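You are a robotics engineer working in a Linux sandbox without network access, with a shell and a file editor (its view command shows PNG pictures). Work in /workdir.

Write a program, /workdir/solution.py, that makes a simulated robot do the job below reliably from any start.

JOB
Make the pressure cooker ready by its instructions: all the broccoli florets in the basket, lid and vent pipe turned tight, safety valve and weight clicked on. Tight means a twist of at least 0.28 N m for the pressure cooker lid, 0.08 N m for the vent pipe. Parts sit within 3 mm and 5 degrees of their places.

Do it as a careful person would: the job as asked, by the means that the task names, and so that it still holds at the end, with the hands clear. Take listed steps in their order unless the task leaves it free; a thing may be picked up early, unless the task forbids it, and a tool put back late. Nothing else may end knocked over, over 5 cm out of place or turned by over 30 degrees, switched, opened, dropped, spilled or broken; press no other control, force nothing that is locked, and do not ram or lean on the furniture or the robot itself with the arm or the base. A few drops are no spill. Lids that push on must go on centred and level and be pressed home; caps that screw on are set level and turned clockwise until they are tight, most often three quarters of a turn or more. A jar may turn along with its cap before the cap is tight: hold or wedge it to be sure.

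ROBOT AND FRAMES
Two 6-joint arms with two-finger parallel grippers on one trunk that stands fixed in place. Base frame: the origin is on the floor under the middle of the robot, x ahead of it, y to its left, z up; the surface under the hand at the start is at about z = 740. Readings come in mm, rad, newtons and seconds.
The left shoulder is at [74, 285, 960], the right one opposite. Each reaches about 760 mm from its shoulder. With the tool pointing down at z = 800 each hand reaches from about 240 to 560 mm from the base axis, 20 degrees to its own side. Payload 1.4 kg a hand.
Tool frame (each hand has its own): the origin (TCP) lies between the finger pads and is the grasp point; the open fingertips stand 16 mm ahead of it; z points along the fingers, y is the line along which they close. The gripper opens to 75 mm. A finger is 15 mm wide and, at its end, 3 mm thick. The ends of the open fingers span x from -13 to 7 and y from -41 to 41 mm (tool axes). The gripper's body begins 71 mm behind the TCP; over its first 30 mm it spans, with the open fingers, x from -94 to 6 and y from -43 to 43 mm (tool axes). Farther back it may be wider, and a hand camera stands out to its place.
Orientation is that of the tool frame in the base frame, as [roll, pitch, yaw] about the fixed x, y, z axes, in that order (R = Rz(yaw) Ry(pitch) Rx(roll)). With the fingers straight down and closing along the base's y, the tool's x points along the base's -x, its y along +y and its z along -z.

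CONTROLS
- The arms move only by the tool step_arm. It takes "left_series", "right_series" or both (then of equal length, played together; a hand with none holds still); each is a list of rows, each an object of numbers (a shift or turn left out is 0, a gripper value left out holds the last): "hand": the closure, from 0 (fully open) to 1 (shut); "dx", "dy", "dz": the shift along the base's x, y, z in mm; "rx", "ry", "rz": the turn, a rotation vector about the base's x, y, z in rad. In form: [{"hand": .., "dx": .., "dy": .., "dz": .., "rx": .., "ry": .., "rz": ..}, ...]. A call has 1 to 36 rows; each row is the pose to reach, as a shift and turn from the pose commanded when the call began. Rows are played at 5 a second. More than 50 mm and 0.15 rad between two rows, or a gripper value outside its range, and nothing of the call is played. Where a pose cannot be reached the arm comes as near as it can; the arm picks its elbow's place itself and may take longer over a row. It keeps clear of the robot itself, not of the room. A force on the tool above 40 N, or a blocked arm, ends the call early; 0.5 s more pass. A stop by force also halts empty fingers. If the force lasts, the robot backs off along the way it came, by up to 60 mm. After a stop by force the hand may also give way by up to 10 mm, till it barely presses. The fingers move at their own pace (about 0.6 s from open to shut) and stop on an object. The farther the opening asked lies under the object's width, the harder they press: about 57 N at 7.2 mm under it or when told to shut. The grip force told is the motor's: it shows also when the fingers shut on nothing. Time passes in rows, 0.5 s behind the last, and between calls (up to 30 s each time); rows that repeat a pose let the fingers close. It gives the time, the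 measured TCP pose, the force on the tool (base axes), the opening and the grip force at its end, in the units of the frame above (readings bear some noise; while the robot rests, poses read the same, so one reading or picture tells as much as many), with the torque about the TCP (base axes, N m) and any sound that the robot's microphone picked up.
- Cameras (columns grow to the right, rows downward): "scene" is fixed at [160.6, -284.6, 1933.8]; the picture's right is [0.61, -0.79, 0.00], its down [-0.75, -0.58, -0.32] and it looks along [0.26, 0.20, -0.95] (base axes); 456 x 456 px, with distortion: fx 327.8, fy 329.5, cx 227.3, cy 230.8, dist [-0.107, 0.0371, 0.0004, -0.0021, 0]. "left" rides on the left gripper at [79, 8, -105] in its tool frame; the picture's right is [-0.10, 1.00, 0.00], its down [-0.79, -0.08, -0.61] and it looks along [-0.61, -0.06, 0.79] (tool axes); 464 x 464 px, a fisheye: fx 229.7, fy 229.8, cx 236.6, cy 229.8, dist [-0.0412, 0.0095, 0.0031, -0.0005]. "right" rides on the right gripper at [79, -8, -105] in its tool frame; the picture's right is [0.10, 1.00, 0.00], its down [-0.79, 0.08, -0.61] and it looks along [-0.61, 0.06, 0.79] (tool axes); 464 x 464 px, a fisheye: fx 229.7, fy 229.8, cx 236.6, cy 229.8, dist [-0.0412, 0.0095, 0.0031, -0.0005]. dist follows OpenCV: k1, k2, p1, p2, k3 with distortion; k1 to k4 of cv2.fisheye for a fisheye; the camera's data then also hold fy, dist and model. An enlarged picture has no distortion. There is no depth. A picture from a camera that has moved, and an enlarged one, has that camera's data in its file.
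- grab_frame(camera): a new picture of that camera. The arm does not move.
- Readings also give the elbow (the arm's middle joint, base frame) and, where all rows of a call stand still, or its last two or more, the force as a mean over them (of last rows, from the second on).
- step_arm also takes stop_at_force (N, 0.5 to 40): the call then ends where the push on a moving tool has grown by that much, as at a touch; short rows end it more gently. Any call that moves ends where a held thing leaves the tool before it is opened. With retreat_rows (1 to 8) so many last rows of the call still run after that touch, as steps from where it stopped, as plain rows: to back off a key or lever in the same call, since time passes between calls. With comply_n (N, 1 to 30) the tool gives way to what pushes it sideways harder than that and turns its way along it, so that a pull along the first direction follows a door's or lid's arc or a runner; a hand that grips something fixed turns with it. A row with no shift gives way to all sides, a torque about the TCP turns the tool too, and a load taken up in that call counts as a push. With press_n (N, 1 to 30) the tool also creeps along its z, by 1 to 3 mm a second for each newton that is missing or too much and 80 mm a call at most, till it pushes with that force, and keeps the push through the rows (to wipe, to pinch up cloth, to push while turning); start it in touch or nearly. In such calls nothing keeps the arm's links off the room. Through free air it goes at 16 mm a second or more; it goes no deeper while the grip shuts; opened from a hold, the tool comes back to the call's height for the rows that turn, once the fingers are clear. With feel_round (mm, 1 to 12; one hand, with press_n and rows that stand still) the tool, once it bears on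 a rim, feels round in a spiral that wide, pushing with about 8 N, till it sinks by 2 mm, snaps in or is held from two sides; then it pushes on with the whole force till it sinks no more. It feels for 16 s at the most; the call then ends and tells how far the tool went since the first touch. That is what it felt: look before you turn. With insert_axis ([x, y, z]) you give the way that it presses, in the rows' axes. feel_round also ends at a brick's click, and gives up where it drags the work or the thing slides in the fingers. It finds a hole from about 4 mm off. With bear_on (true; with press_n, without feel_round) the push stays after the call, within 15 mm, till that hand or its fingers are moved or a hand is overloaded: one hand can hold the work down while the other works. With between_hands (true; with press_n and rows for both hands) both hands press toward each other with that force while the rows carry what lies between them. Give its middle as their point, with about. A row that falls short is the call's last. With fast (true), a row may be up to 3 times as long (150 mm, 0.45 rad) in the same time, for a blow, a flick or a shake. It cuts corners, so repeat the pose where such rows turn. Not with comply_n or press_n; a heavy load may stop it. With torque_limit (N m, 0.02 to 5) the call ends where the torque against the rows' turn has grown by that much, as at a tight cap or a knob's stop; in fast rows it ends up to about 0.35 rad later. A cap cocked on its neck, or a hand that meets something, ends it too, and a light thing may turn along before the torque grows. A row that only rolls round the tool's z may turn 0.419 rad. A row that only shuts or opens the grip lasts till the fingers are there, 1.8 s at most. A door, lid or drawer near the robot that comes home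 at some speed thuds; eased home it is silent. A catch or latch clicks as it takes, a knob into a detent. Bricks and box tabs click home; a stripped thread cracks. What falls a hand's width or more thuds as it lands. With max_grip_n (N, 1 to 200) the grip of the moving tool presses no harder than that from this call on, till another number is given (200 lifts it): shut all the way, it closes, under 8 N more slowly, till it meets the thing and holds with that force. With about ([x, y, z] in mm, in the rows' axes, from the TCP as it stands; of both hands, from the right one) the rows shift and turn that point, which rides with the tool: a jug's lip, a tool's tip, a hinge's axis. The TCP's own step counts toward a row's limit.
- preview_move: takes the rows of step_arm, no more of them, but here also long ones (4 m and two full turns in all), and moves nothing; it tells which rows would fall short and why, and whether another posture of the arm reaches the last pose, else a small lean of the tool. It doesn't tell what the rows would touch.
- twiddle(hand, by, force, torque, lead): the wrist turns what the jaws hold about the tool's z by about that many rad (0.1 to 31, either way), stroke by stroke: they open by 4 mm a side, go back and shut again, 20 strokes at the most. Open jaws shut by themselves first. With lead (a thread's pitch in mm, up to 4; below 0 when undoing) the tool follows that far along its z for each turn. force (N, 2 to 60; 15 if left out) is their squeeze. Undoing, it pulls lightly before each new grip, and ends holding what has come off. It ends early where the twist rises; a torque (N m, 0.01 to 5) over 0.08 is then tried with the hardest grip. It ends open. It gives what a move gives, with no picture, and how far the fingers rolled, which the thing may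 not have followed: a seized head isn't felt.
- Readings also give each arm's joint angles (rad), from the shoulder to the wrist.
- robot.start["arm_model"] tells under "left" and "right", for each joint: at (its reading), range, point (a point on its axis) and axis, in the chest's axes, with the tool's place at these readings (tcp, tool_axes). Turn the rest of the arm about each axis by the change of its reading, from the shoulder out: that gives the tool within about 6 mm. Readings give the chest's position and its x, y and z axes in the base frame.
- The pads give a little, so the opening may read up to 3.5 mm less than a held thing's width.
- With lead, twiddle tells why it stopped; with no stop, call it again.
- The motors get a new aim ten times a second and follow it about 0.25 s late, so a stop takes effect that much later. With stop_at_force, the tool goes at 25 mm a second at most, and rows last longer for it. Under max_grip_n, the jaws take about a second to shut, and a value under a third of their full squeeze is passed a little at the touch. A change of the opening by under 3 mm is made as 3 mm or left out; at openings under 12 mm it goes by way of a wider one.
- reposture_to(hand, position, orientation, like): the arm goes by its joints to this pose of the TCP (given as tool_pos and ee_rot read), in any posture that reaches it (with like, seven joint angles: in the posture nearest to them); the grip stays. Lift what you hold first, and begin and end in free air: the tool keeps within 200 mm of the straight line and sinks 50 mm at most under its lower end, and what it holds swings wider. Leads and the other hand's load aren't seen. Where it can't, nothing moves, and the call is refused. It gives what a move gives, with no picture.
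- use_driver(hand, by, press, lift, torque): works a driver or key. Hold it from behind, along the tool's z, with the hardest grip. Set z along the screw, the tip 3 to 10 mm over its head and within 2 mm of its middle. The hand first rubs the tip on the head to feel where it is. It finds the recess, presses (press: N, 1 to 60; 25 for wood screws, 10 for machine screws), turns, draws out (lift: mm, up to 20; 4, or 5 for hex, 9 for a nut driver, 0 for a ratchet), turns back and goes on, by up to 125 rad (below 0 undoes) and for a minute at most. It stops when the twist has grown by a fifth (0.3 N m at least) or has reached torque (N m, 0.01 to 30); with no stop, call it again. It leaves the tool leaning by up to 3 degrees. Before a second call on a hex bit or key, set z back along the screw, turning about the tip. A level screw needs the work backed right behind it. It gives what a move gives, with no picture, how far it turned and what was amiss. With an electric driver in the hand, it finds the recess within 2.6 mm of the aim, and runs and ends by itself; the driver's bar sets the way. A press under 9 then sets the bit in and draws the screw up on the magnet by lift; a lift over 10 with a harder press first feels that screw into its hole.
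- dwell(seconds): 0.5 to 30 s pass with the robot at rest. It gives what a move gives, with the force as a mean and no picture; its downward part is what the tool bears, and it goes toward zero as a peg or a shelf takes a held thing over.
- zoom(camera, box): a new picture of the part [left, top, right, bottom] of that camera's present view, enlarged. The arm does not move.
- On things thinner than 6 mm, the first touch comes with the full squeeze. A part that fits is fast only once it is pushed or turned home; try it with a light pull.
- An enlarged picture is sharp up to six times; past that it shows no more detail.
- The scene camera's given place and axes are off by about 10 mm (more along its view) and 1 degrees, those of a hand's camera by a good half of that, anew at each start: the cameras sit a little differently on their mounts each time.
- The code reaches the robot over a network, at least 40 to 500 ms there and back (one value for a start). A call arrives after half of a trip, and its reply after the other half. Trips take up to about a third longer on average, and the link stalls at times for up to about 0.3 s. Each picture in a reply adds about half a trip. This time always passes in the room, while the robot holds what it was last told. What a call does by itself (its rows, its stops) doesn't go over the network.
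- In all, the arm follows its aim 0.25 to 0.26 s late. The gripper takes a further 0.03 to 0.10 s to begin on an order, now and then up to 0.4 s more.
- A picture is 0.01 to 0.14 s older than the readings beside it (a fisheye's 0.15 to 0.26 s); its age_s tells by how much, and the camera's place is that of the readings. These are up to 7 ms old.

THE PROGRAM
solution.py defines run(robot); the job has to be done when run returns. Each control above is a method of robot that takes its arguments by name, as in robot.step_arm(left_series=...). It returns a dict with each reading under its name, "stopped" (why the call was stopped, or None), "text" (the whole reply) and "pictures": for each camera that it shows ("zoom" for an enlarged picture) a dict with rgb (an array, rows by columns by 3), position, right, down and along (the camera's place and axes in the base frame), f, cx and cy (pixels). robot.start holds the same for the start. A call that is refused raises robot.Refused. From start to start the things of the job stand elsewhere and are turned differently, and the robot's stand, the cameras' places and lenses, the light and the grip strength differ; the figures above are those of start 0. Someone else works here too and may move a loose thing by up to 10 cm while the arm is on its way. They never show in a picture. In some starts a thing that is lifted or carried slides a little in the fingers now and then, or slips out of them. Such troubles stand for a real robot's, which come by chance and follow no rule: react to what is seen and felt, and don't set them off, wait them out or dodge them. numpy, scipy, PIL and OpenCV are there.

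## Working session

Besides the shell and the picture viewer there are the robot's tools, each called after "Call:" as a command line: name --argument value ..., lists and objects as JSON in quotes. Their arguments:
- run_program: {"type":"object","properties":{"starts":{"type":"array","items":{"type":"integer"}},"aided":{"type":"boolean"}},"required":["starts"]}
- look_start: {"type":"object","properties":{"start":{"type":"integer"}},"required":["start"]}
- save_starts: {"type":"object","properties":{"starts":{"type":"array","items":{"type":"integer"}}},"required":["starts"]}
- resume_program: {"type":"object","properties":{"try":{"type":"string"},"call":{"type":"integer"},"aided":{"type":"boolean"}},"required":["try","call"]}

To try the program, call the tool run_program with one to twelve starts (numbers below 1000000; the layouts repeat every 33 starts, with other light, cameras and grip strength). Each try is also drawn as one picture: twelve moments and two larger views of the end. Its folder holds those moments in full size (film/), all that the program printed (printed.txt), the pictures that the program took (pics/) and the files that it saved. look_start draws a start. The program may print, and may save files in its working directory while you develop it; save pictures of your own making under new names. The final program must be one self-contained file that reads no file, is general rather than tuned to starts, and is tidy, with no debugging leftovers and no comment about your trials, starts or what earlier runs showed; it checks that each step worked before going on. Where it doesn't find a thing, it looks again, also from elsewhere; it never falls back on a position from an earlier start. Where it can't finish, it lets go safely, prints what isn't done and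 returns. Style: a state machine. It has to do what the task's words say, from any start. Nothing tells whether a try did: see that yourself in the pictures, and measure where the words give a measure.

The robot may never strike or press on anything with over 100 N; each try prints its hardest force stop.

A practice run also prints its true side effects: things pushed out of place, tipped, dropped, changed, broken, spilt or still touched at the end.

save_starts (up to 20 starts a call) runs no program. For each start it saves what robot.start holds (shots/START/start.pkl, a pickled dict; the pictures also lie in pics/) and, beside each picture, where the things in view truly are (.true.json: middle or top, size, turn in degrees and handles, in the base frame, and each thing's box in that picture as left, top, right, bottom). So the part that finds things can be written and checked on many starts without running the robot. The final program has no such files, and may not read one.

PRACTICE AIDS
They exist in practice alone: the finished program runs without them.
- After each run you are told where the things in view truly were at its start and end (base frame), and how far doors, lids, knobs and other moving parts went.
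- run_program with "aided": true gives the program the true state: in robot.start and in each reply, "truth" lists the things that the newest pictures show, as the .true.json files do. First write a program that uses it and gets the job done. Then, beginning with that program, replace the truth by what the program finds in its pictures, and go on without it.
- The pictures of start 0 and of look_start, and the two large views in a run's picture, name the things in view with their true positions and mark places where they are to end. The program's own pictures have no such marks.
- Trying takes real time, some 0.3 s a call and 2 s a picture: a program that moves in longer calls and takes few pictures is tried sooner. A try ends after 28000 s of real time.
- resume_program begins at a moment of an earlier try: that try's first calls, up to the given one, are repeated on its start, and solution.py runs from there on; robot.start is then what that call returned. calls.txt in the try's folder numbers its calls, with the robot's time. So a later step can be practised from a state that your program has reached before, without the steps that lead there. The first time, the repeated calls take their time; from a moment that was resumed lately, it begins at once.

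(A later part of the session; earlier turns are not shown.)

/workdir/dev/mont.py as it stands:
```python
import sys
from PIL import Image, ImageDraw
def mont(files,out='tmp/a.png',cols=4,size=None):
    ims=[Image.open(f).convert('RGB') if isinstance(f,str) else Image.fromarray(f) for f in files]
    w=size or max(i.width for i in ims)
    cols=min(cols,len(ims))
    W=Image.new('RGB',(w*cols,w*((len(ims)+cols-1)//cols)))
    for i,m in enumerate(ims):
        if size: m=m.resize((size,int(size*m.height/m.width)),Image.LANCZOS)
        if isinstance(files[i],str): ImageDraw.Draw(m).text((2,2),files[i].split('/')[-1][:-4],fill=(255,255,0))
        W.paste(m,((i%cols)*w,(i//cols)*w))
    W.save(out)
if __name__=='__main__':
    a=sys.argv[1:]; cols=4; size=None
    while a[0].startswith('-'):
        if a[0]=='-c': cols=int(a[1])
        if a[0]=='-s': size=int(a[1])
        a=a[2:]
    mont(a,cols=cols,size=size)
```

```bash
cd /workdir
mkdir -p dev/src; cat > dev/src/00_head.py <<'EOF'
"""Assemble the pressure cooker by its instruction card, as a state machine.

The arms' readings are some degrees off, so every fine move is steered by the hand camera:
models of the parts are fitted to its pictures and the hand moves relative to what it sees.
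Lengths are in mm, angles in rad, poses are 4 x 4 matrices in the base frame.
"""
import cv2
import numpy as np
from scipy import ndimage
from scipy.spatial.transform import Rotation

rad = np.radians
TABLE = 740.0
UP = np.array([0.0, 0.0, 1.0])
EOF
cat > dev/src/10_geom.py <<'EOF'


# ---------------------------------------------------------------- geometry

class Trouble(Exception):
    """A step did not work out."""


def norm(v):
    return float(np.linalg.norm(v))


def unit(v):
    v = np.asarray(v, float)
    return v / (np.linalg.norm(v, axis=-1, keepdims=True) + 1e-12)


def wrap(angle):
    return (angle + np.pi) % (2 * np.pi) - np.pi


def heading(v):
    return float(np.arctan2(v[1], v[0]))


def toward(angle):
    return np.array([np.cos(angle), np.sin(angle), 0.0])


def turn(vector):
    return cv2.Rodrigues(np.asarray(vector, float))[0]


def turn_vector(matrix):
    return Rotation.from_matrix(matrix).as_rotvec()


def turn_onto(a, b):
    """The shortest turn that takes direction a to direction b."""
    axis = np.cross(a, b)
    return turn(unit(axis) * np.arctan2(norm(axis), np.dot(a, b)))


def pose(place, axes=None):
    result = np.eye(4)
    result[:3, 3] = place
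    if axes is not None:
        result[:3, :3] = axes
    return result


def inverse(frame):
    return pose(-frame[:3, :3].T @ frame[:3, 3], frame[:3, :3].T)


def apply(frame, points):
    return np.asarray(points, float) @ frame[:3, :3].T + frame[:3, 3]


def shifted(frame, shift):
    return pose(frame[:3, 3] + shift, frame[:3, :3])


def raised(frame, height):
    return shifted(frame, height * UP)


def turned(frame, matrix, about=None):
    """The frame turned by a matrix in the base's axes, about a point or its own origin."""
    about = frame[:3, 3] if about is None else about
    return pose(about + matrix @ (frame[:3, 3] - about), matrix @ frame[:3, :3])


def blend(a, b, share):
    matrix = turn(share * turn_vector(b[:3, :3] @ a[:3, :3].T))
    return pose(a[:3, 3] + share * (b[:3, 3] - a[:3, 3]), matrix @ a[:3, :3])


def gap(a, b):
    """Distance and angle between two poses."""
    return norm(a[:3, 3] - b[:3, 3]), norm(turn_vector(a[:3, :3] @ b[:3, :3].T))


def tilt_of(frame):
    return float(np.arccos(np.clip(frame[2, 2], -1, 1)))


def flat_distance(a, b):
    return norm(np.subtract(a[:2], b[:2]))


def tool_axes(yaw, lean=0.0, lean_to=None):
    """Fingers down with the camera looking toward yaw, then leaning to point toward lean_to."""
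    lean_to = yaw if lean_to is None else lean_to
    return turn(lean * toward(lean_to - np.pi / 2)) @ turn(yaw * UP) @ np.diag([-1.0, 1.0, -1.0])


def circle(radius, height=0.0, count=24, centre=(0.0, 0.0)):
    angle = np.arange(count) * 2 * np.pi / count
    return np.stack([centre[0] + radius * np.cos(angle), centre[1] + radius * np.sin(angle),
                     np.full(count, float(height))], 1)
EOF
cat > dev/src/20_kin.py <<'EOF'


# ---------------------------------------------------------------- the arm's reach and the hand's shape

UPPER_ARM, FOREARM, FOREARM_BEND, SHOULDER_OUT = 264.0, 252.2, 0.240, 20.0
WRIST_DROP, HAND_LENGTH, HAND_CRANK = 73.9, 166.4, 45.0
FINGERTIP = 16.0
FULL_OPENING = 75.0


class Reach:
    """Where one arm can put its tool. A posture is azimuth, radius, height, pitch, side lean and roll."""

    def __init__(self, foot):
        self.foot = np.array(foot, float)

    def distance(self, place):
        return flat_distance(place, self.foot)

    def bearing(self, place):
        return heading(np.subtract(place[:2], self.foot[:2]))

    def posture(self, tool):
        cross = apply(tool, [-HAND_CRANK, 0, -HAND_LENGTH]) - self.foot
        azimuth = heading(cross)
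        axes = turn(-azimuth * UP) @ tool[:3, :3]
        pitch = np.arctan2(axes[0, 2], -axes[2, 2])
        side = np.arcsin(np.clip(axes[1, 2], -1, 1))
        rest = turn([-side, 0, 0]) @ turn([0, pitch, 0]) @ axes
        roll = heading(-rest[:, 0])
        return np.array([azimuth, np.hypot(*cross[:2]), cross[2], pitch, side, roll])

    def tool(self, posture):
        azimuth, radius, height, pitch, side, roll = posture
        axes = turn(azimuth * UP) @ turn([0, -pitch, 0]) @ turn([side, 0, 0]) @ tool_axes(roll)
        cross = self.foot + radius * toward(azimuth) + height * UP
        return pose(cross + axes @ [HAND_CRANK, 0, HAND_LENGTH], axes)

    def slack(self, tool):
        """How far the pose is inside the arm's limits, in mm (a hundredth of a rad counts as one)."""
        _, radius, height, pitch, side, roll = self.posture(tool)
        out = radius - WRIST_DROP * np.sin(pitch) - SHOULDER_OUT
        up = height + WRIST_DROP * np.cos(pitch)
        span = np.hypot(out, up)
        bend = np.arccos(np.clip((span ** 2 - UPPER_ARM ** 2 - FOREARM ** 2) / (2 * UPPER_ARM * FOREARM), -1, 1))
        shoulder = np.arctan2(out, up) - np.arctan2(FOREARM * np.sin(bend), UPPER_ARM + FOREARM * np.cos(bend))
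        elbow = bend + FOREARM_BEND
        wrist = np.pi - pitch - shoulder - elbow
        joints = min(2.95 - elbow, shoulder + 0.6, 1.51 - abs(wrist), 1.35 - abs(side), 2.0 - abs(roll))
        return min(UPPER_ARM + FOREARM - 7 - span, out - 110, 100 * joints)


def hand_shape(opening):
    """Balls (x, y, z, radius) in the tool frame that fill the fingers, the gripper's body and the camera."""
    balls = []
    for side in (-1, 1):
        for x, z, thick, radius in ((-2, 13, 3, 3), (2, 2, 5, 4), (-9, 2, 5, 4), (0, -16, 12, 6), (-17, -16, 10, 6),
                                    (-2, -38, 22, 9), (-38, -38, 16, 8), (-8, -60, 34, 10), (-45, -60, 30, 10),
                                    (-66, -56, 16, 8), (-86, -70, 20, 9)):
            balls.append((x, side * (opening / 2 + max(thick - radius, radius / 2)), z, radius))
        balls += [(x, side * 32, -88, 13) for x in (-6, -44, -82)]
    balls += [(-44, 0, -120, 32), (-44, 0, -166, 34), (-90, 0, -180, 40), (-44, 0, -230, 45)]
    balls += [(x, 0, -135 + 0.16 * (x + 16), 8) for x in (0, 20, 40, 60)] + [(88, 0, -116, 26)]
    return np.array(balls, float)


def clearance(tool, balls, posts):
    """Least distance of the balls from the table and from upright cylinders (x, y, radius, top)."""
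    centres = apply(tool, balls[:, :3])
    least = np.min(centres[:, 2] - balls[:, 3]) - TABLE
    if len(posts):
        beside = np.linalg.norm(centres[:, None, :2] - posts[:, :2], axis=2) - posts[:, 2]
        above = centres[:, 2:] - posts[:, 3]
        apart = np.hypot(np.maximum(beside, 0), np.maximum(above, 0)) + np.minimum(np.maximum(beside, above), 0)
        least = min(least, np.min(apart - balls[:, 3:]))
    return float(least)
EOF
cat > dev/src/30_view.py <<'EOF'


# ---------------------------------------------------------------- pictures

class View:
    """One picture of a hand camera, with the camera's and the tool's pose at that moment."""

    def __init__(self, picture, camera, tool, opening):
        self.rgb = np.asarray(picture["rgb"])
        self.size = self.rgb.shape[0]
        self.focal = np.array([picture["f"], picture.get("fy", picture["f"])], float)
        self.centre = np.array([picture["cx"], picture["cy"]], float)
        self.fisheye = np.array(picture["dist"], float) if picture.get("model") == "fisheye" else None
        self.camera, self.tool, self.opening = camera, tool, opening
        self.eye = camera[:3, 3]

    def spread(self, angle):
        square = angle * angle
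        k = self.fisheye
        return 1 + square * (k[0] + square * (k[1] + square * (k[2] + square * k[3])))

    def project(self, points):
        local = (np.asarray(points, float) - self.eye) @ self.camera[:3, :3]
        if self.fisheye is None:
            flat = local[..., :2] / np.maximum(local[..., 2:], 1.0)
        else:
            off = np.linalg.norm(local[..., :2], axis=-1, keepdims=True) + 1e-9
            angle = np.arctan2(off, local[..., 2:])
            flat = local[..., :2] / off * angle * self.spread(angle)
        return flat * self.focal + self.centre

    def rays(self, pixels):
        flat = (np.asarray(pixels, float) - self.centre) / self.focal
        if self.fisheye is None:
            local = np.concatenate([flat, np.ones_like(flat[..., :1])], -1)
        else:
            off = np.linalg.norm(flat, axis=-1, keepdims=True) + 1e-9
            angle = off
            for _ in range(6):
                angle = off / self.spread(angle)
            local = np.concatenate([flat / off * np.sin(angle), np.cos(angle)], -1)
        return unit(local) @ self.camera[:3, :3].T

    def on_level(self, pixels, height):
        rays = self.rays(pixels)
        return self.eye + rays * (height - self.eye[2]) / np.minimum(rays[..., 2:], -1e-3)
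EOF
cat > dev/src/50_arm.py <<'EOF'


# ---------------------------------------------------------------- moving one arm

class Arm:
    """One arm with its hand camera. Moves are closed on the readings, which takes out the arm's sag."""

    def __init__(self, robot, side, readings):
        self.robot, self.side, self.readings = robot, side, readings
        foot = np.add(robot.start["arm_model"][side]["point"][0], robot.start["chest position"])
        self.reach = Reach([foot[0], foot[1], robot.start["chest position"][2]])
        self.lens = robot.start["pictures"][side]
        self.mount = inverse(self.tool) @ self.camera_as_told(self.lens)
        self.stopped = None
        self.text = ""

    @property
    def tool(self):
        angles = self.readings[self.side + "_ee_rot"]
        return pose(self.readings[self.side + "_tool_pos"], Rotation.from_euler("xyz", angles).as_matrix())

    @property
    def opening(self):
        return self.readings[self.side + "_opening"]

    @property
    def force(self):
        return np.array(self.readings[self.side + "_wrist_force"], float)

    @staticmethod
    def camera_as_told(picture):
        axes = np.array([picture["right"], picture["down"], picture["along"]], float).T
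        return pose(picture["position"], Rotation.from_matrix(axes).as_matrix())

    def call(self, control, **arguments):
        try:
            reply = getattr(self.robot, control)(**arguments)
        except self.robot.Refused as refusal:
            raise Trouble("%s was refused: %s" % (control, refusal))
        self.readings.update({key: value for key, value in reply.items() if key.startswith(("left_", "right_"))})
        self.stopped, self.text = reply.get("stopped"), reply.get("text", "")
        return reply

    def view(self, box=None):
        if box is None:
            picture = self.call("grab_frame", camera=self.side)["pictures"][self.side]
        else:
            picture = self.call("zoom", camera=self.side, box=[float(edge) for edge in box])["pictures"]["zoom"]
        return View(picture, self.tool @ self.mount, self.tool, self.opening)

    def close_view(self, place, radius):
        """An enlarged picture of a ball of that radius."""
        whole = View(self.lens, self.tool @ self.mount, self.tool, self.opening)
        half = np.clip(whole.focal[0] * radius / norm(place - whole.eye), whole.size / 12, whole.size / 3)
        middle = np.clip(whole.project(place), half, whole.size - half)
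        return self.view(np.r_[middle - half, middle + half])

    def play(self, path, opening=None, rest=1, **options):
        """Run through the poses, five a second. True if nothing stopped the arm."""
        path = list(path) + [path[-1]] * rest
        for first in range(0, len(path), 36):
            start, rows = self.tool, []
            for step in path[first:first + 36]:
                change = np.r_[step[:3, 3] - start[:3, 3], turn_vector(step[:3, :3] @ start[:3, :3].T)]
                rows.append(dict(zip(("dx", "dy", "dz", "rx", "ry", "rz"), map(float, change))))
                if opening is not None:
                    rows[-1]["hand"] = float(np.clip(1 - opening / FULL_OPENING, 0, 1))
            self.call("step_arm", **{self.side + "_series": rows}, **options)
            if self.stopped:
                return False
        return True

    @staticmethod
    def paced(way, speed):
        """Poses along a densely sampled way, a fifth of a second apart, with a soft start and stop."""
        steps = [gap(a, b) for a, b in zip(way, way[1:])]
        time = np.r_[0, np.cumsum([max(length / speed, angle / min(0.5, speed / 100)) for length, angle in steps])]
        count = int(np.ceil(5 * time[-1])) + 1
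        weights = np.minimum(np.minimum(np.arange(count), np.arange(count)[::-1]) + 1, 2)
        places = np.interp(np.cumsum(weights) / weights.sum() * time[-1], time, np.arange(len(way)))
        return [blend(way[int(at)], way[min(int(at) + 1, len(way) - 1)], at % 1) for at in places]

    def line(self, goal, speed=80.0, **options):
        return self.play(self.paced([self.tool, goal], speed), **options)

    def settle(self, goal, speed=60.0, within=0.8, tries=3):
        """Go straight to the goal and trim until the readings agree with it."""
        for _ in range(tries):
            if not self.line(goal, speed):
                raise Trouble("the %s arm was stopped: %s" % (self.side, self.stopped))
            length, angle = gap(self.tool, goal)
            if length < within and angle < rad(0.8):
                break

    def set_opening(self, opening, **options):
        self.play([self.tool], opening, rest=2, **options)

    def sweep(self, start, goal):
        """A way that swings about the arm's foot, so that it stays within reach."""
        a, b = self.reach.posture(start), self.reach.posture(goal)
        length, angle = gap(start, goal)
        count = int(max(length / 25, max(angle, abs(b[5] - a[5])) / 0.15)) + 2
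        way = []
        for share in np.linspace(0, 1, count):
            step = self.reach.tool(a + share * (b - a))
            step[2, 3] = start[2, 3] + share * (goal[2, 3] - start[2, 3])
            way.append(step)
        return way

    def drawn_in(self, tool):
        """The pose, moved toward the arm's foot as far as it needs to be within reach."""
        inward = -toward(self.reach.bearing(tool[:3, 3]))
        for distance in range(0, 90, 6):
            if self.reach.slack(shifted(tool, distance * inward)) > 0:
                return shifted(tool, distance * inward)
        return tool

    def route(self, goal, posts, balls):
        """The lowest way up, across and down that keeps the balls clear of the posts."""
        start, best = self.tool, None
        ends = min(clearance(start, balls, posts), clearance(goal, balls, posts))
        for height in np.arange(min(start[2, 3], goal[2, 3]), TABLE + 330, 15.0):
            a = self.drawn_in(raised(start, max(0.0, height - start[2, 3])))
            b = self.drawn_in(raised(goal, max(0.0, height - goal[2, 3])))
            across = self.sweep(a, b)
            slack = min(self.reach.slack(step) for step in across)
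            room = min(clearance(step, balls, posts) for step in across)
            shafts = min(clearance(blend(end, top, share), balls, posts)
                         for end, top in ((start, a), (goal, b)) for share in (0.3, 0.6))
            merit = min(room - 18, 0) + min(shafts - min(ends, 8) + 2, 0) + 2 * min(slack + 5, 0)
            if best is None or merit > best[0]:
                best = (merit, [start] + across + [goal])
            if merit >= 0:
                break
        return best[1] if best else [start, goal]

    def travel(self, goal, posts, load=None, speed=170.0, opening=None):
        balls = hand_shape(max(self.opening, opening or 0.0))
        if load is not None:
            balls = np.vstack([balls, load])
        if not self.play(self.paced(self.route(goal, posts, balls), speed), opening):
            raise Trouble("the %s arm was stopped on its way: %s" % (self.side, self.stopped))
        if gap(self.tool, goal)[0] > 4:
            self.settle(goal, within=3.0)
EOF
cat > dev/build.sh <<'EOF'
#!/bin/bash
cd /workdir; cat dev/src/*.py "$@" > solution.py; python3 -m py_compile solution.py
EOF
chmod +x dev/build.sh
cat > dev/dbg.py <<'EOF'


# ---- development only
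import pickle, time
np.set_printoptions(precision=2, suppress=True, linewidth=200)
LOG = []
TAG = ['']
TRUTH = {}
_call = Arm.call
def _logged_call(self, control, **arguments):
    reply = _call(self, control, **arguments)
    if 'pictures' in reply and len(reply['pictures']):
        p = dict(list(reply['pictures'].values())[0])
        ok, jpg = cv2.imencode('.png', p['rgb'])
        p['rgb'] = jpg
        for t in reply.get('truth') or []:
            TRUTH[t['name']] = t
        LOG.append(dict(tag=TAG[0], side=self.side, pic=p, tool=self.tool, mount=self.mount.copy(), opening=self.opening, t=reply.get('t'),
                        q=self.readings.get(self.side + '_joint angles'), truth=reply.get('truth')))
    return reply
Arm.call = _logged_call
def save_log():
    pickle.dump(LOG, open('log.pkl', 'wb'))
def scene_truth(robot):
    return robot.grab_frame(camera='scene').get('truth')
EOF
cat > dev/e5.py <<'EOF'
SIZES={'pot':(95,114),'trivet':(73,25),'basket':(73,74),'floret':(30,48),'ring':(87,24),'lid':(97,58),'valve':(9,21),'pipe':(18,18),'weight':(15,33)}
def run(robot):
    R=dict(robot.start); arms={s:Arm(robot,s,R) for s in ('left','right')}
    rng=np.random.default_rng(int(abs(R['left_tool_pos'][1])*10))
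    seen={}
    def note(tr):
        for t in tr: seen[(t['name'],tuple(t['centre']))]=t
    note(robot.start['truth'])
    posts=np.array([[520,50,250,860.]])
    def park(a):
        sg=1 if a.side=='left' else -1
        a.travel(a.reach.tool([sg*rad(45),270,200,rad(10),0,0]),posts)
    try:
        park(arms['right'])
        for s,sg in (('left',1),('right',-1)):
            a=arms[s]
            for az,rr,hh,pt in ((-45,300,240,5),(-20,300,230,25),(15,300,230,25),(35,280,240,0),(-5,280,240,0)):
                a.travel(a.reach.tool([sg*rad(az),rr,hh,rad(pt),0,0]),posts,opening=75)
                TAG[0]='survey'; a.view(); note(LOG[-1]['truth'])
            for op in (75,30,0):
                a.set_opening(op); TAG[0]='tips%d'%op; a.close_view(apply(a.tool,[0,0,5]),op/2+20)
            a.set_opening(75)
            park(a)
        things=[(t['name'].split()[-1],np.array(t['centre'])) for t in seen.values() if t['name'].split()[-1] in SIZES]
        posts=np.array([[c[0],c[1],SIZES[n][0],TABLE+SIZES[n][1]] for n,c in things])
        for s,names in (('left',['valve','trivet','lid','pot','floret','basket']),('right',['basket','ring','pipe','weight'])):
            a=arms[s]
            for n in names:
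                for c in [c for m,c in things if m==n][:2]:
                    for k,h in enumerate((70,28) if n!='floret' else (60,)):
                        p=np.r_[c[:2],TABLE+SIZES[n][1]+h]; b=a.reach.bearing(p)
                        if n in('ring','pot'): p=p-toward(b)*(83 if n=='ring' else 84*k)
                        yaw=b+rng.uniform(-1.6,1.6)*(k==1)
                        for lean in range(0,62,4):
                            g=pose(p,tool_axes(yaw,rad(lean),b))
                            if a.reach.slack(g)>5 and clearance(g,hand_shape(50),posts)>8: break
                        else: print('no view',n,k); continue
                        a.travel(g,posts,opening=50)
                        TAG[0]=n; a.view()
                        if n in('valve','pipe','weight','lid'):
                            TAG[0]=n+'_z'; a.close_view(np.r_[c[:2],c[2]+(5 if n=='lid' else 0)],65 if n=='lid' else 32)
                        if gap(a.tool,g)[0]>4: print('short',n,gap(a.tool,g))
            park(a)
    finally:
        save_log()
EOF
dev/build.sh dev/dbg.py dev/e5.py; cat > tmp/t.py <<'EOF'
import sys; sys.path.insert(0,'.')
from solution import *
L=pickle.load(open('runs/004_start8/log.pkl','rb'))
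for e in L[5:]:
    for s,y in (('left',300),('right',-300)):
        st=e['state']; T=pose(st[s+'_tool_pos'],Rotation.from_euler('xyz',st[s+'_ee_rot']).as_matrix()); r=Reach([60,y,960]); po=r.posture(T); q=st[s+'_joint angles']
        print(po,np.array([q[0],np.pi-q[1]-q[3]-q[4],q[5]-np.pi/2,q[6]]),round(r.slack(T),1),np.array(gap(r.tool(po),T)))
s=pickle.load(open('shots/0/start.pkl','rb')); print(s['pictures']['left'].keys())
EOF
python3 tmp/t.py
```

```text
[  0.25 397.21 207.08   0.     0.    -0.25] [-0.25  0.    0.   -0.25] -2.0 [0. 0.]
[ -0.1  316.59 207.     0.    -0.     0.1 ] [-0.1  0.   0.  -0.1] 9.7 [0. 0.]
[  0.09 429.23  37.6    0.7   -0.06  -0.08] [-0.09  0.69 -0.06 -0.08] 117.7 [0. 0.]
[ -0.1  316.68 207.     0.    -0.     0.1 ] [-0.1  0.   0.  -0.1] 9.7 [0. 0.]
[ -0.52 381.78 136.91   0.52  -0.01  -0.01] [ 0.52  0.52 -0.01 -0.01] 90.1 [0. 0.]
[ -0.1  316.72 207.     0.    -0.     0.1 ] [-0.1  0.   0.  -0.1] 9.7 [0. 0.]
[ -0.55 512.1  142.39   0.3    0.     0.02] [0.55 0.29 0.   0.02] -7.4 [0. 0.]
[ -0.1  316.72 207.     0.    -0.     0.1 ] [-0.1  0.   0.  -0.1] 9.7 [0. 0.]
[  0.24 296.27 210.01   0.11  -0.02  -0.24] [-0.24  0.11 -0.02 -0.24] 21.5 [0. 0.]
[  0.22 207.93  46.77   0.69   0.08   0.1 ] [ 0.22  0.69 -0.08 -0.1 ] 25.9 [0. 0.]
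[  0.24 296.27 210.11   0.11  -0.02  -0.24] [-0.24  0.11 -0.02 -0.24] 21.4 [0. 0.]
[ -0.23 212.33  33.32   0.6   -0.08  -0.1 ] [-0.23  0.6   0.08  0.1 ] 26.8 [0. 0.]
[  0.24 296.27 210.11   0.11  -0.02  -0.24] [-0.24  0.11 -0.02 -0.24] 21.4 [0. 0.]
[ -0.23 212.33  33.32   0.6   -0.08  -0.1 ] [-0.23  0.6   0.08  0.1 ] 26.8 [0. 0.]
dict_keys(['position', 'right', 'down', 'along', 'f', 'cx', 'cy', 'fy', 'dist', 'model', 'age_s', 'rgb'])
```

Call:
run_program --starts '[0,2,3,6,8,11]' --aided true

```text
start 0: the program ran to its end; ended at 127 s after 85 calls; force stops 0; side effects: none; picture: runs/007_start0/film.png
truly, at the start (base frame, mm): pressure cooker pot middle [632.0, 84.0, 797.0], turned -95.0 degrees; steamer trivet middle [430.0, 215.0, 752.0], turned -81.0 degrees; steamer basket middle [385.0, -190.0, 777.0], turned -90.0 degrees; broccoli floret middle [330.0, 85.0, 768.0], turned -90.0 degrees; broccoli floret middle [265.0, -39.0, 759.0], turned -173.0 degrees; broccoli floret middle [359.0, -73.0, 768.0], turned -64.0 degrees; sealing ring middle [502.0, -374.0, 759.0], turned -96.0 degrees; pressure cooker lid middle [571.0, 404.0, 769.0], turned -68.0 degrees; safety valve middle [292.0, 248.0, 750.0], turned 51.0 degrees; vent pipe middle [304.0, -307.0, 748.0], turned -84.0 degrees; pressure weight middle [401.0, -542.0, 756.0], turned -161.0 degrees; cream prep board middle [335.0, 10.0, 744.0], turned -90.0 degrees; long drying board middle [502.0, -374.0, 747.0], turned -96.0 degrees; valve holder middle [360.0, 360.0, 744.0], turned -90.0 degrees
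truly, at the end (base frame, mm): pressure cooker pot middle [632.0, 84.0, 797.0], turned -95.0 degrees; steamer trivet middle [430.0, 215.0, 752.0], turned -81.0 degrees; steamer basket middle [385.0, -190.0, 777.0], turned -90.0 degrees; broccoli floret middle [330.0, 85.0, 768.0], turned -90.0 degrees; broccoli floret middle [265.0, -39.0, 759.0], turned -173.0 degrees; broccoli floret middle [359.0, -73.0, 768.0], turned -64.0 degrees; sealing ring middle [502.0, -374.0, 759.0], turned -96.0 degrees; pressure cooker lid middle [571.0, 404.0, 769.0], turned -68.0 degrees; vent pipe middle [304.0, -307.0, 748.0], turned -84.0 degrees; pressure weight middle [401.0, -542.0, 756.0], turned -161.0 degrees; valve holder middle [360.0, 360.0, 744.0], turned -90.0 degrees; long drying board middle [502.0, -374.0, 747.0], turned -96.0 degrees
no view basket 1

start 2: the program crashed; ended at 3 s after 1 calls; force stops 1, the hardest at 41 N; side effects: none; picture: runs/007_start2/film.png
truly, at the start (base frame, mm): pressure cooker pot middle [629.0, 102.0, 797.0], turned -87.0 degrees; steamer trivet middle [443.0, 353.0, 752.0], turned -79.0 degrees; steamer basket middle [404.0, -78.0, 777.0], turned -93.0 degrees; broccoli floret middle [380.0, 235.0, 768.0], turned -90.0 degrees; broccoli floret middle [380.0, 160.0, 769.0], turned -90.0 degrees; broccoli floret middle [380.0, 85.0, 768.0], turned -90.0 degrees; sealing ring middle [628.0, -197.0, 759.0], turned -92.0 degrees; pressure cooker lid middle [745.0, 379.0, 769.0], turned -98.0 degrees; safety valve middle [362.0, 582.0, 750.0], turned -175.0 degrees; vent pipe middle [361.0, -196.0, 748.0], turned -21.0 degrees; pressure weight middle [448.0, -274.0, 756.0], turned 107.0 degrees;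 valve holder middle [410.0, 510.0, 744.0], turned -90.0 degrees; cream prep board middle [385.0, 160.0, 744.0], turned -90.0 degrees
truly, at the end (base frame, mm): pressure cooker pot middle [629.0, 102.0, 797.0], turned -87.0 degrees; steamer trivet middle [443.0, 353.0, 752.0], turned -79.0 degrees; steamer basket middle [404.0, -78.0, 777.0], turned -93.0 degrees; broccoli floret middle [380.0, 235.0, 768.0], turned -90.0 degrees; broccoli floret middle [380.0, 160.0, 769.0], turned -90.0 degrees; broccoli floret middle [380.0, 85.0, 768.0], turned -90.0 degrees; sealing ring middle [628.0, -197.0, 759.0], turned -92.0 degrees; pressure cooker lid middle [745.0, 379.0, 769.0], turned -98.0 degrees; safety valve middle [362.0, 582.0, 750.0], turned -175.0 degrees; vent pipe middle [361.0, -196.0, 748.0], turned -21.0 degrees; pressure weight middle [448.0, -274.0, 756.0], turned 107.0 degrees; valve holder middle [410.0, 510.0, 744.0], turned -90.0 degrees; cream prep board middle [385.0, 160.0, 744.0], turned -90.0 degrees
Traceback (most recent call last):
  File "solution.py", line 420, in run
    park(arms['right'])
    ~~~~^^^^^^^^^^^^^^^
  File "solution.py", line 418, in park
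    a.travel(a.reach.tool([sg*rad(45),270,200,rad(10),0,0]),posts)
    ~~~~~~~~^^^^^^^^^^^^^^^^^^^^^^^^^^^^^^^^^^^^^^^^^^^^^^^^^^^^^^
  File "solution.py", line 379, in travel
    raise Trouble("the %s arm was stopped on its way: %s" % (self.side, self.stopped))
<run_path>.Trouble: the right arm was stopped on its way: stopped in row 13 (right hand): the force on the tool passed its limit at 41 N (the readings are from after the stop); the commanded pose is now the measured one

start 3: the program crashed; ended at 4 s after 1 calls; force stops 0; side effects: none; picture: runs/007_start3/film.png
truly, at the start (base frame, mm): pressure cooker pot middle [520.0, 160.0, 797.0], turned -90.0 degrees; steamer trivet middle [417.0, 362.0, 752.0], turned -73.0 degrees; steamer basket middle [362.0, -50.0, 777.0], turned -89.0 degrees; broccoli floret middle [330.0, 235.0, 768.0], turned -90.0 degrees; broccoli floret middle [330.0, 160.0, 769.0], turned -90.0 degrees; broccoli floret middle [313.0, 81.0, 768.0], turned -159.0 degrees; sealing ring middle [557.0, -228.0, 759.0], turned -83.0 degrees; pressure cooker lid middle [668.0, 444.0, 769.0], turned -66.0 degrees; safety valve middle [494.0, 583.0, 750.0], turned 83.0 degrees; vent pipe middle [505.0, -37.0, 748.0], turned -71.0 degrees; pressure weight middle [388.0, -223.0, 756.0], turned 3.0 degrees; valve holder middle [360.0, 510.0, 744.0], turned -90.0 degrees; cream prep board middle [335.0, 160.0, 744.0], turned -90.0 degrees; long drying board middle [557.0, -228.0, 747.0], turned -83.0 degrees
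truly, at the end (base frame, mm): pressure cooker pot middle [520.0, 160.0, 797.0], turned -90.0 degrees; steamer trivet middle [417.0, 362.0, 752.0], turned -73.0 degrees; steamer basket middle [362.0, -50.0, 777.0], turned -89.0 degrees; broccoli floret middle [330.0, 235.0, 768.0], turned -90.0 degrees; broccoli floret middle [330.0, 160.0, 769.0], turned -90.0 degrees; broccoli floret middle [313.0, 81.0, 768.0], turned -159.0 degrees; sealing ring middle [557.0, -228.0, 759.0], turned -83.0 degrees; pressure cooker lid middle [668.0, 444.0, 769.0], turned -66.0 degrees; safety valve middle [494.0, 583.0, 750.0], turned 83.0 degrees; vent pipe middle [505.0, -37.0, 748.0], turned -71.0 degrees; pressure weight middle [388.0, -223.0, 756.0], turned 3.0 degrees; valve holder middle [360.0, 510.0, 744.0], turned -90.0 degrees; long drying board middle [557.0, -228.0, 747.0], turned -83.0 degrees; cream prep board middle [335.0, 160.0, 744.0], turned -90.0 degrees
Traceback (most recent call last):
  File "solution.py", line 420, in run
    park(arms['right'])
    ~~~~^^^^^^^^^^^^^^^
  File "solution.py", line 418, in park
    a.travel(a.reach.tool([sg*rad(45),270,200,rad(10),0,0]),posts)
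    ~~~~~~~~^^^^^^^^^^^^^^^^^^^^^^^^^^^^^^^^^^^^^^^^^^^^^^^^^^^^^^
  File "solution.py", line 379, in travel
    raise Trouble("the %s arm was stopped on its way: %s" % (self.side, self.stopped))
<run_path>.Trouble: the right arm was stopped on its way: stopped in row 16 (right hand): the arm was blocked (forearm on something outside); the commanded pose is now the measured one

start 6: the program crashed; ended at 3 s after 1 calls; force stops 0; side effects: none; picture: runs/007_start6/film.png
truly, at the start (base frame, mm): pressure cooker pot middle [626.0, 8.0, 797.0], turned -95.0 degrees; steamer trivet middle [469.0, 339.0, 752.0], turned -180.0 degrees; steamer basket middle [435.0, -90.0, 777.0], turned -90.0 degrees; broccoli floret middle [379.0, 182.0, 768.0], turned -76.0 degrees; broccoli floret middle [398.0, 109.0, 769.0], turned -76.0 degrees; broccoli floret middle [416.0, 37.0, 768.0], turned -76.0 degrees; sealing ring middle [567.0, -273.0, 759.0], turned -105.0 degrees; pressure cooker lid middle [754.0, 295.0, 769.0], turned -107.0 degrees; safety valve middle [580.0, 349.0, 750.0], turned 143.0 degrees; vent pipe middle [390.0, -226.0, 748.0], turned 68.0 degrees; pressure weight middle [419.0, -361.0, 756.0], turned 45.0 degrees; cream prep board middle [402.0, 111.0, 744.0], turned -76.0 degrees; long drying board middle [567.0, -273.0, 747.0], turned -105.0 degrees; valve holder middle [410.0, 460.0, 744.0], turned -90.0 degrees
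truly, at the end (base frame, mm): pressure cooker pot middle [626.0, 8.0, 797.0], turned -95.0 degrees; steamer trivet middle [469.0, 339.0, 752.0], turned -180.0 degrees; steamer basket middle [435.0, -90.0, 777.0], turned -90.0 degrees; broccoli floret middle [379.0, 182.0, 768.0], turned -76.0 degrees; broccoli floret middle [398.0, 109.0, 769.0], turned -76.0 degrees; broccoli floret middle [416.0, 37.0, 768.0], turned -76.0 degrees; sealing ring middle [567.0, -273.0, 759.0], turned -105.0 degrees; pressure cooker lid middle [754.0, 295.0, 769.0], turned -107.0 degrees; safety valve middle [580.0, 349.0, 750.0], turned 143.0 degrees; vent pipe middle [390.0, -226.0, 748.0], turned 68.0 degrees; pressure weight middle [419.0, -361.0, 756.0], turned 45.0 degrees; cream prep board middle [402.0, 111.0, 744.0], turned -76.0 degrees; valve holder middle [410.0, 460.0, 744.0], turned -90.0 degrees; long drying board middle [567.0, -273.0, 747.0], turned -105.0 degrees
Traceback (most recent call last):
  File "solution.py", line 420, in run
    park(arms['right'])
    ~~~~^^^^^^^^^^^^^^^
  File "solution.py", line 418, in park
    a.travel(a.reach.tool([sg*rad(45),270,200,rad(10),0,0]),posts)
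    ~~~~~~~~^^^^^^^^^^^^^^^^^^^^^^^^^^^^^^^^^^^^^^^^^^^^^^^^^^^^^^
  File "solution.py", line 379, in travel
    raise Trouble("the %s arm was stopped on its way: %s" % (self.side, self.stopped))
<run_path>.Trouble: the right arm was stopped on its way: stopped in row 14 (right hand): the arm was blocked (forearm on something outside); the commanded pose is now the measured one

start 8: the program ran to its end; ended at 107 s after 82 calls; force stops 0; side effects: none; picture: runs/007_start8/film.png
truly, at the start (base frame, mm): pressure cooker pot middle [520.0, 10.0, 797.0], turned -90.0 degrees; steamer trivet middle [389.0, 207.0, 752.0], turned -74.0 degrees; steamer basket middle [431.0, -194.0, 777.0], turned -88.0 degrees; broccoli floret middle [330.0, 85.0, 768.0], turned -90.0 degrees; broccoli floret middle [329.0, 0.0, 769.0], turned 171.0 degrees; broccoli floret middle [330.0, -65.0, 768.0], turned -90.0 degrees; sealing ring middle [537.0, -376.0, 759.0], turned -93.0 degrees; pressure cooker lid middle [646.0, 339.0, 769.0], turned 67.0 degrees; safety valve middle [371.0, 356.0, 751.0], turned -68.0 degrees; vent pipe middle [395.0, -352.0, 748.0], turned -13.0 degrees; pressure weight middle [321.0, -392.0, 756.0], turned -96.0 degrees; cream prep board middle [335.0, 10.0, 744.0], turned -90.0 degrees; valve holder middle [371.0, 356.0, 744.0], turned -68.0 degrees; long drying board middle [537.0, -376.0, 747.0], turned -93.0 degrees
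truly, at the end (base frame, mm): pressure cooker pot middle [520.0, 10.0, 797.0], turned -90.0 degrees; steamer trivet middle [389.0, 207.0, 752.0], turned -74.0 degrees; steamer basket middle [431.0, -194.0, 777.0], turned -88.0 degrees; broccoli floret middle [330.0, 85.0, 768.0], turned -90.0 degrees; broccoli floret middle [329.0, 0.0, 769.0], turned 171.0 degrees; broccoli floret middle [330.0, -65.0, 768.0], turned -90.0 degrees; sealing ring middle [537.0, -376.0, 759.0], turned -93.0 degrees; pressure cooker lid middle [646.0, 339.0, 769.0], turned 67.0 degrees; safety valve middle [371.0, 356.0, 751.0], turned -68.0 degrees; vent pipe middle [395.0, -352.0, 748.0], turned -13.0 degrees; pressure weight middle [321.0, -392.0, 756.0], turned -96.0 degrees; valve holder middle [371.0, 356.0, 744.0], turned -68.0 degrees; long drying board middle [537.0, -376.0, 747.0], turned -93.0 degrees
no view lid 1
no view basket 1

start 11: the program ran to its end; ended at 143 s after 80 calls; force stops 0; side effects: none; picture: runs/007_start11/film.png
truly, at the start (base frame, mm): pressure cooker pot middle [620.0, 60.0, 797.0], turned -90.0 degrees; steamer trivet middle [554.0, 275.0, 752.0], turned -93.0 degrees; steamer basket middle [474.0, -146.0, 777.0], turned -90.0 degrees; broccoli floret middle [430.0, 135.0, 768.0], turned -90.0 degrees; broccoli floret middle [430.0, 60.0, 769.0], turned -90.0 degrees; broccoli floret middle [430.0, -15.0, 768.0], turned -90.0 degrees; sealing ring middle [653.0, -333.0, 759.0], turned -84.0 degrees; pressure cooker lid middle [790.0, 476.0, 769.0], turned 52.0 degrees; safety valve middle [513.0, 461.0, 750.0], turned 28.0 degrees; vent pipe middle [445.0, -260.0, 748.0], turned 116.0 degrees; pressure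 weight middle [456.0, -341.0, 756.0], turned -167.0 degrees; valve holder middle [460.0, 410.0, 744.0], turned -90.0 degrees
truly, at the end (base frame, mm): pressure cooker pot middle [620.0, 60.0, 797.0], turned -90.0 degrees; steamer trivet middle [554.0, 275.0, 752.0], turned -93.0 degrees; steamer basket middle [474.0, -146.0, 777.0], turned -90.0 degrees; broccoli floret middle [430.0, 135.0, 768.0], turned -90.0 degrees; broccoli floret middle [430.0, 60.0, 769.0], turned -90.0 degrees; broccoli floret middle [430.0, -15.0, 768.0], turned -90.0 degrees; sealing ring middle [653.0, -333.0, 759.0], turned -84.0 degrees; pressure cooker lid middle [790.0, 476.0, 769.0], turned 52.0 degrees; vent pipe middle [445.0, -260.0, 748.0], turned 116.0 degrees; pressure weight middle [456.0, -341.0, 756.0], turned -167.0 degrees; valve holder middle [460.0, 410.0, 744.0], turned -90.0 degrees
no view lid 0
no view lid 1
no view basket 1
```

```bash
cd /workdir; cat > dev/ld.py <<'EOF'
import sys, pickle, glob; sys.path.insert(0,'/workdir'); sys.path.insert(0,'/workdir/dev')
import numpy as np, cv2
np.set_printoptions(precision=2, suppress=True, linewidth=200)
for f in sorted(glob.glob('/workdir/dev/src/*.py')): exec(compile(open(f).read(),f,'exec'))
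from mont import mont
def load(run):
    L=pickle.load(open('/workdir/runs/%s/log.pkl'%run,'rb'))
    for e in L:
        e['pic']['rgb']=cv2.imdecode(e['pic']['rgb'],1); e['run']=run
        e['v']=View(e['pic'],e['tool']@e['mount'],e['tool'],e['opening'])
    return L
def truths(L):
    T={}
    for e in L:
        for t in e['truth'] or []: T[(t['name'].split()[-1] if 'board' not in t['name'] else t['name'].split()[1],tuple(t['centre']))]=t
    return T
def dots(im,v,X,col=(0,255,0),S=1):
    for u in v.project(X):
        if np.all(np.abs(u)<5000):
            u=np.round((u+.5)*S-.5).astype(int)
            if 0<=u[0]<im.shape[1] and 0<=u[1]<im.shape[0]: im[u[1],u[0]]=col
def bright(rgb,S=1):
    im=cv2.resize(rgb,None,fx=S,fy=S,interpolation=cv2.INTER_CUBIC) if S!=1 else rgb
    return (255*(im/255.)**.7).astype(np.uint8)
EOF
python3 - <<'EOF'
import sys; sys.path.insert(0,'dev')
from ld import *
L=load('007_start11')
f=sorted(glob.glob('runs/007_start2/film/*'))[-1]; g=sorted(glob.glob('runs/007_start6/film/*'))[-1]
mont([f,g]+[e['v'].rgb for e in L if e['tag']=='survey'],size=400)
EOF
```

```text
(no output)
```

View /workdir/tmp/a.png

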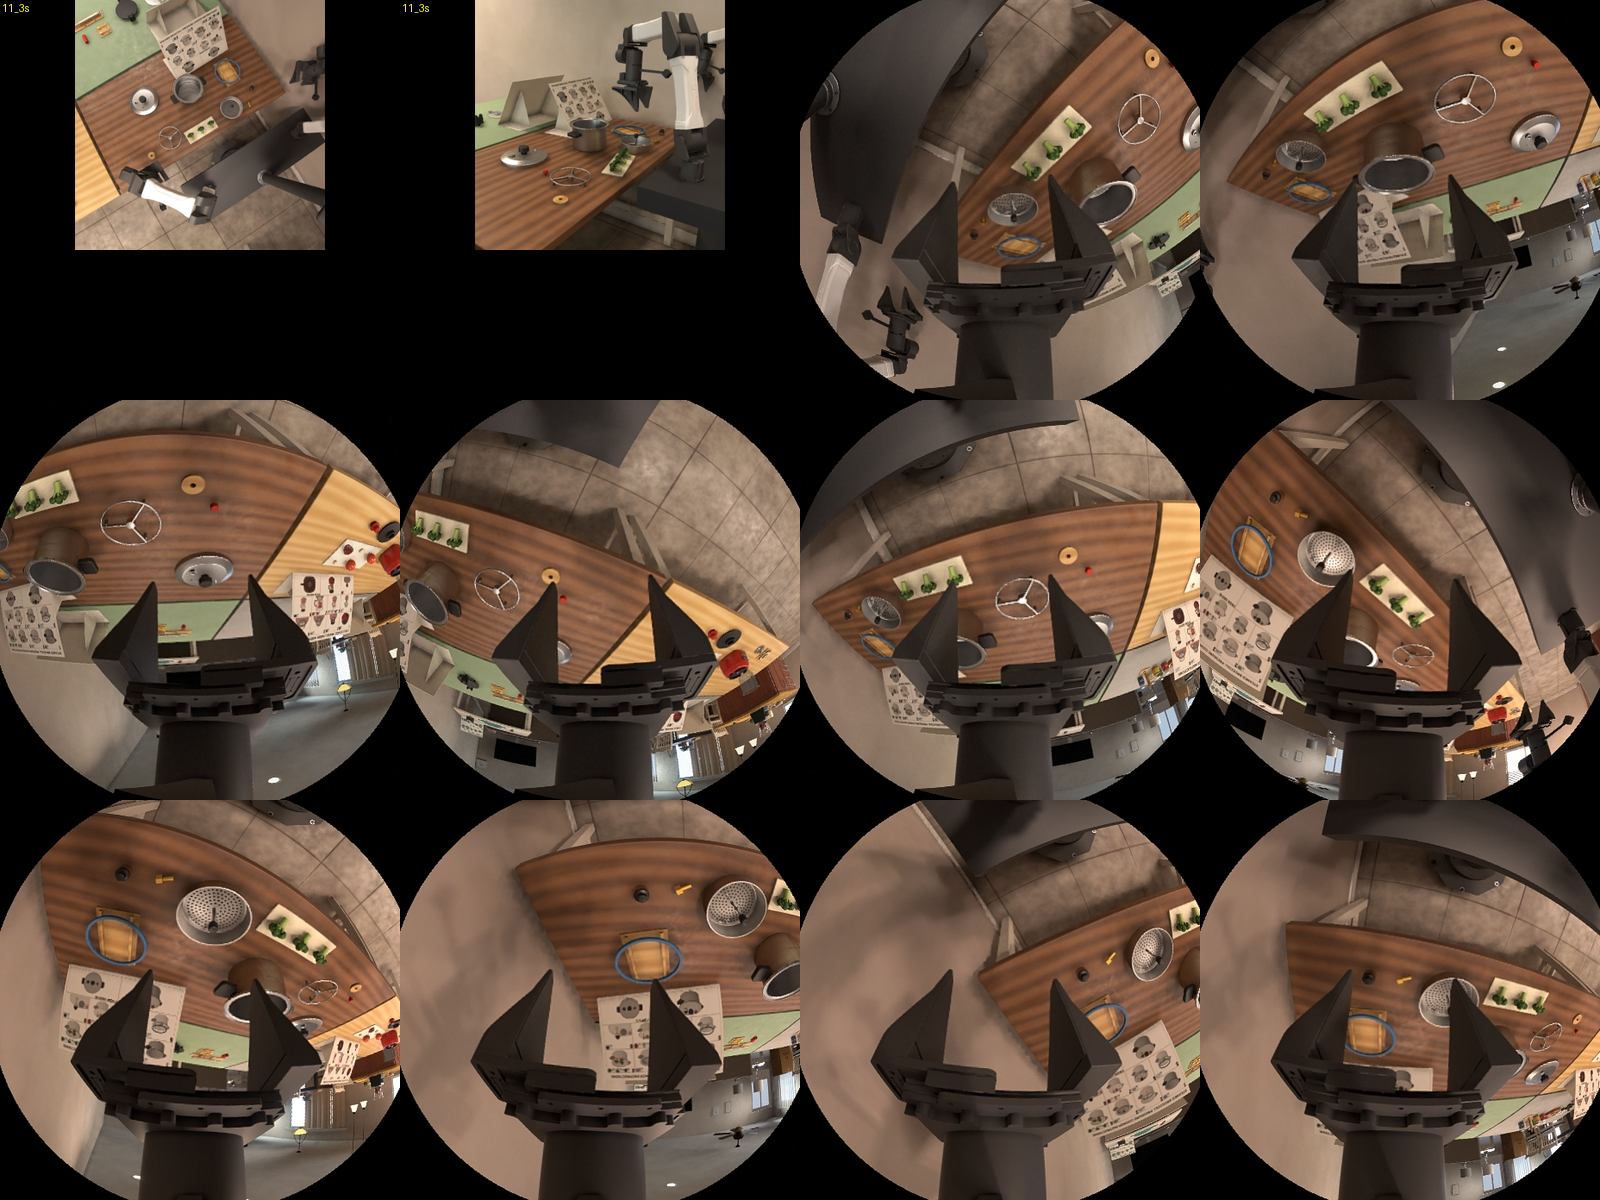

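```bash
cd /workdir
python3 - <<'EOF'
import sys; sys.path.insert(0,'dev')
from ld import *
L=load('007_start0')+load('007_start8')
tags=['tips75','tips30','tips0','valve_z','lid_z','pipe_z','weight_z','trivet','pot','basket','ring','floret']
ims=[]
for t in tags:
    E=[e for e in L if e['tag']==t]
    ims+= [bright(E[-1]['v'].rgb)] if t not in('valve_z','lid_z','pipe_z','weight_z') else [bright(E[1]['v'].rgb),bright(E[-1]['v'].rgb)]
mont(ims,size=464)
for e in L:
    if e['tag']=='tips75': print(e['side'],e['mount'][:3].ravel(),e['v'].project(apply(e['tool'],[[0,37.5,16],[0,-37.5,16]])).ravel(),e['v'].focal)
EOF
```

```text
left [  -0.1    -0.79   -0.61   80.42    1.     -0.08   -0.06    7.37    0.     -0.61    0.79 -102.92] [353.89 203.72 112.16 222.89] [464.3 464.3]
right [   0.1    -0.79   -0.61   78.71    1.      0.08    0.06   -7.8    -0.     -0.61    0.79 -104.73] [350.29 226.65 109.82 206.8 ] [463.4 463.4]
left [  -0.1    -0.79   -0.61   78.31    1.     -0.08   -0.06    8.3     0.     -0.61    0.79 -103.43] [354.44 206.19 114.58 225.9 ] [458.4 458.4]
right [   0.1    -0.79   -0.61   79.41    1.      0.08    0.06   -8.09    0.     -0.61    0.79 -104.95] [349.91 225.89 108.83 205.76] [466.7 466.7]
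```

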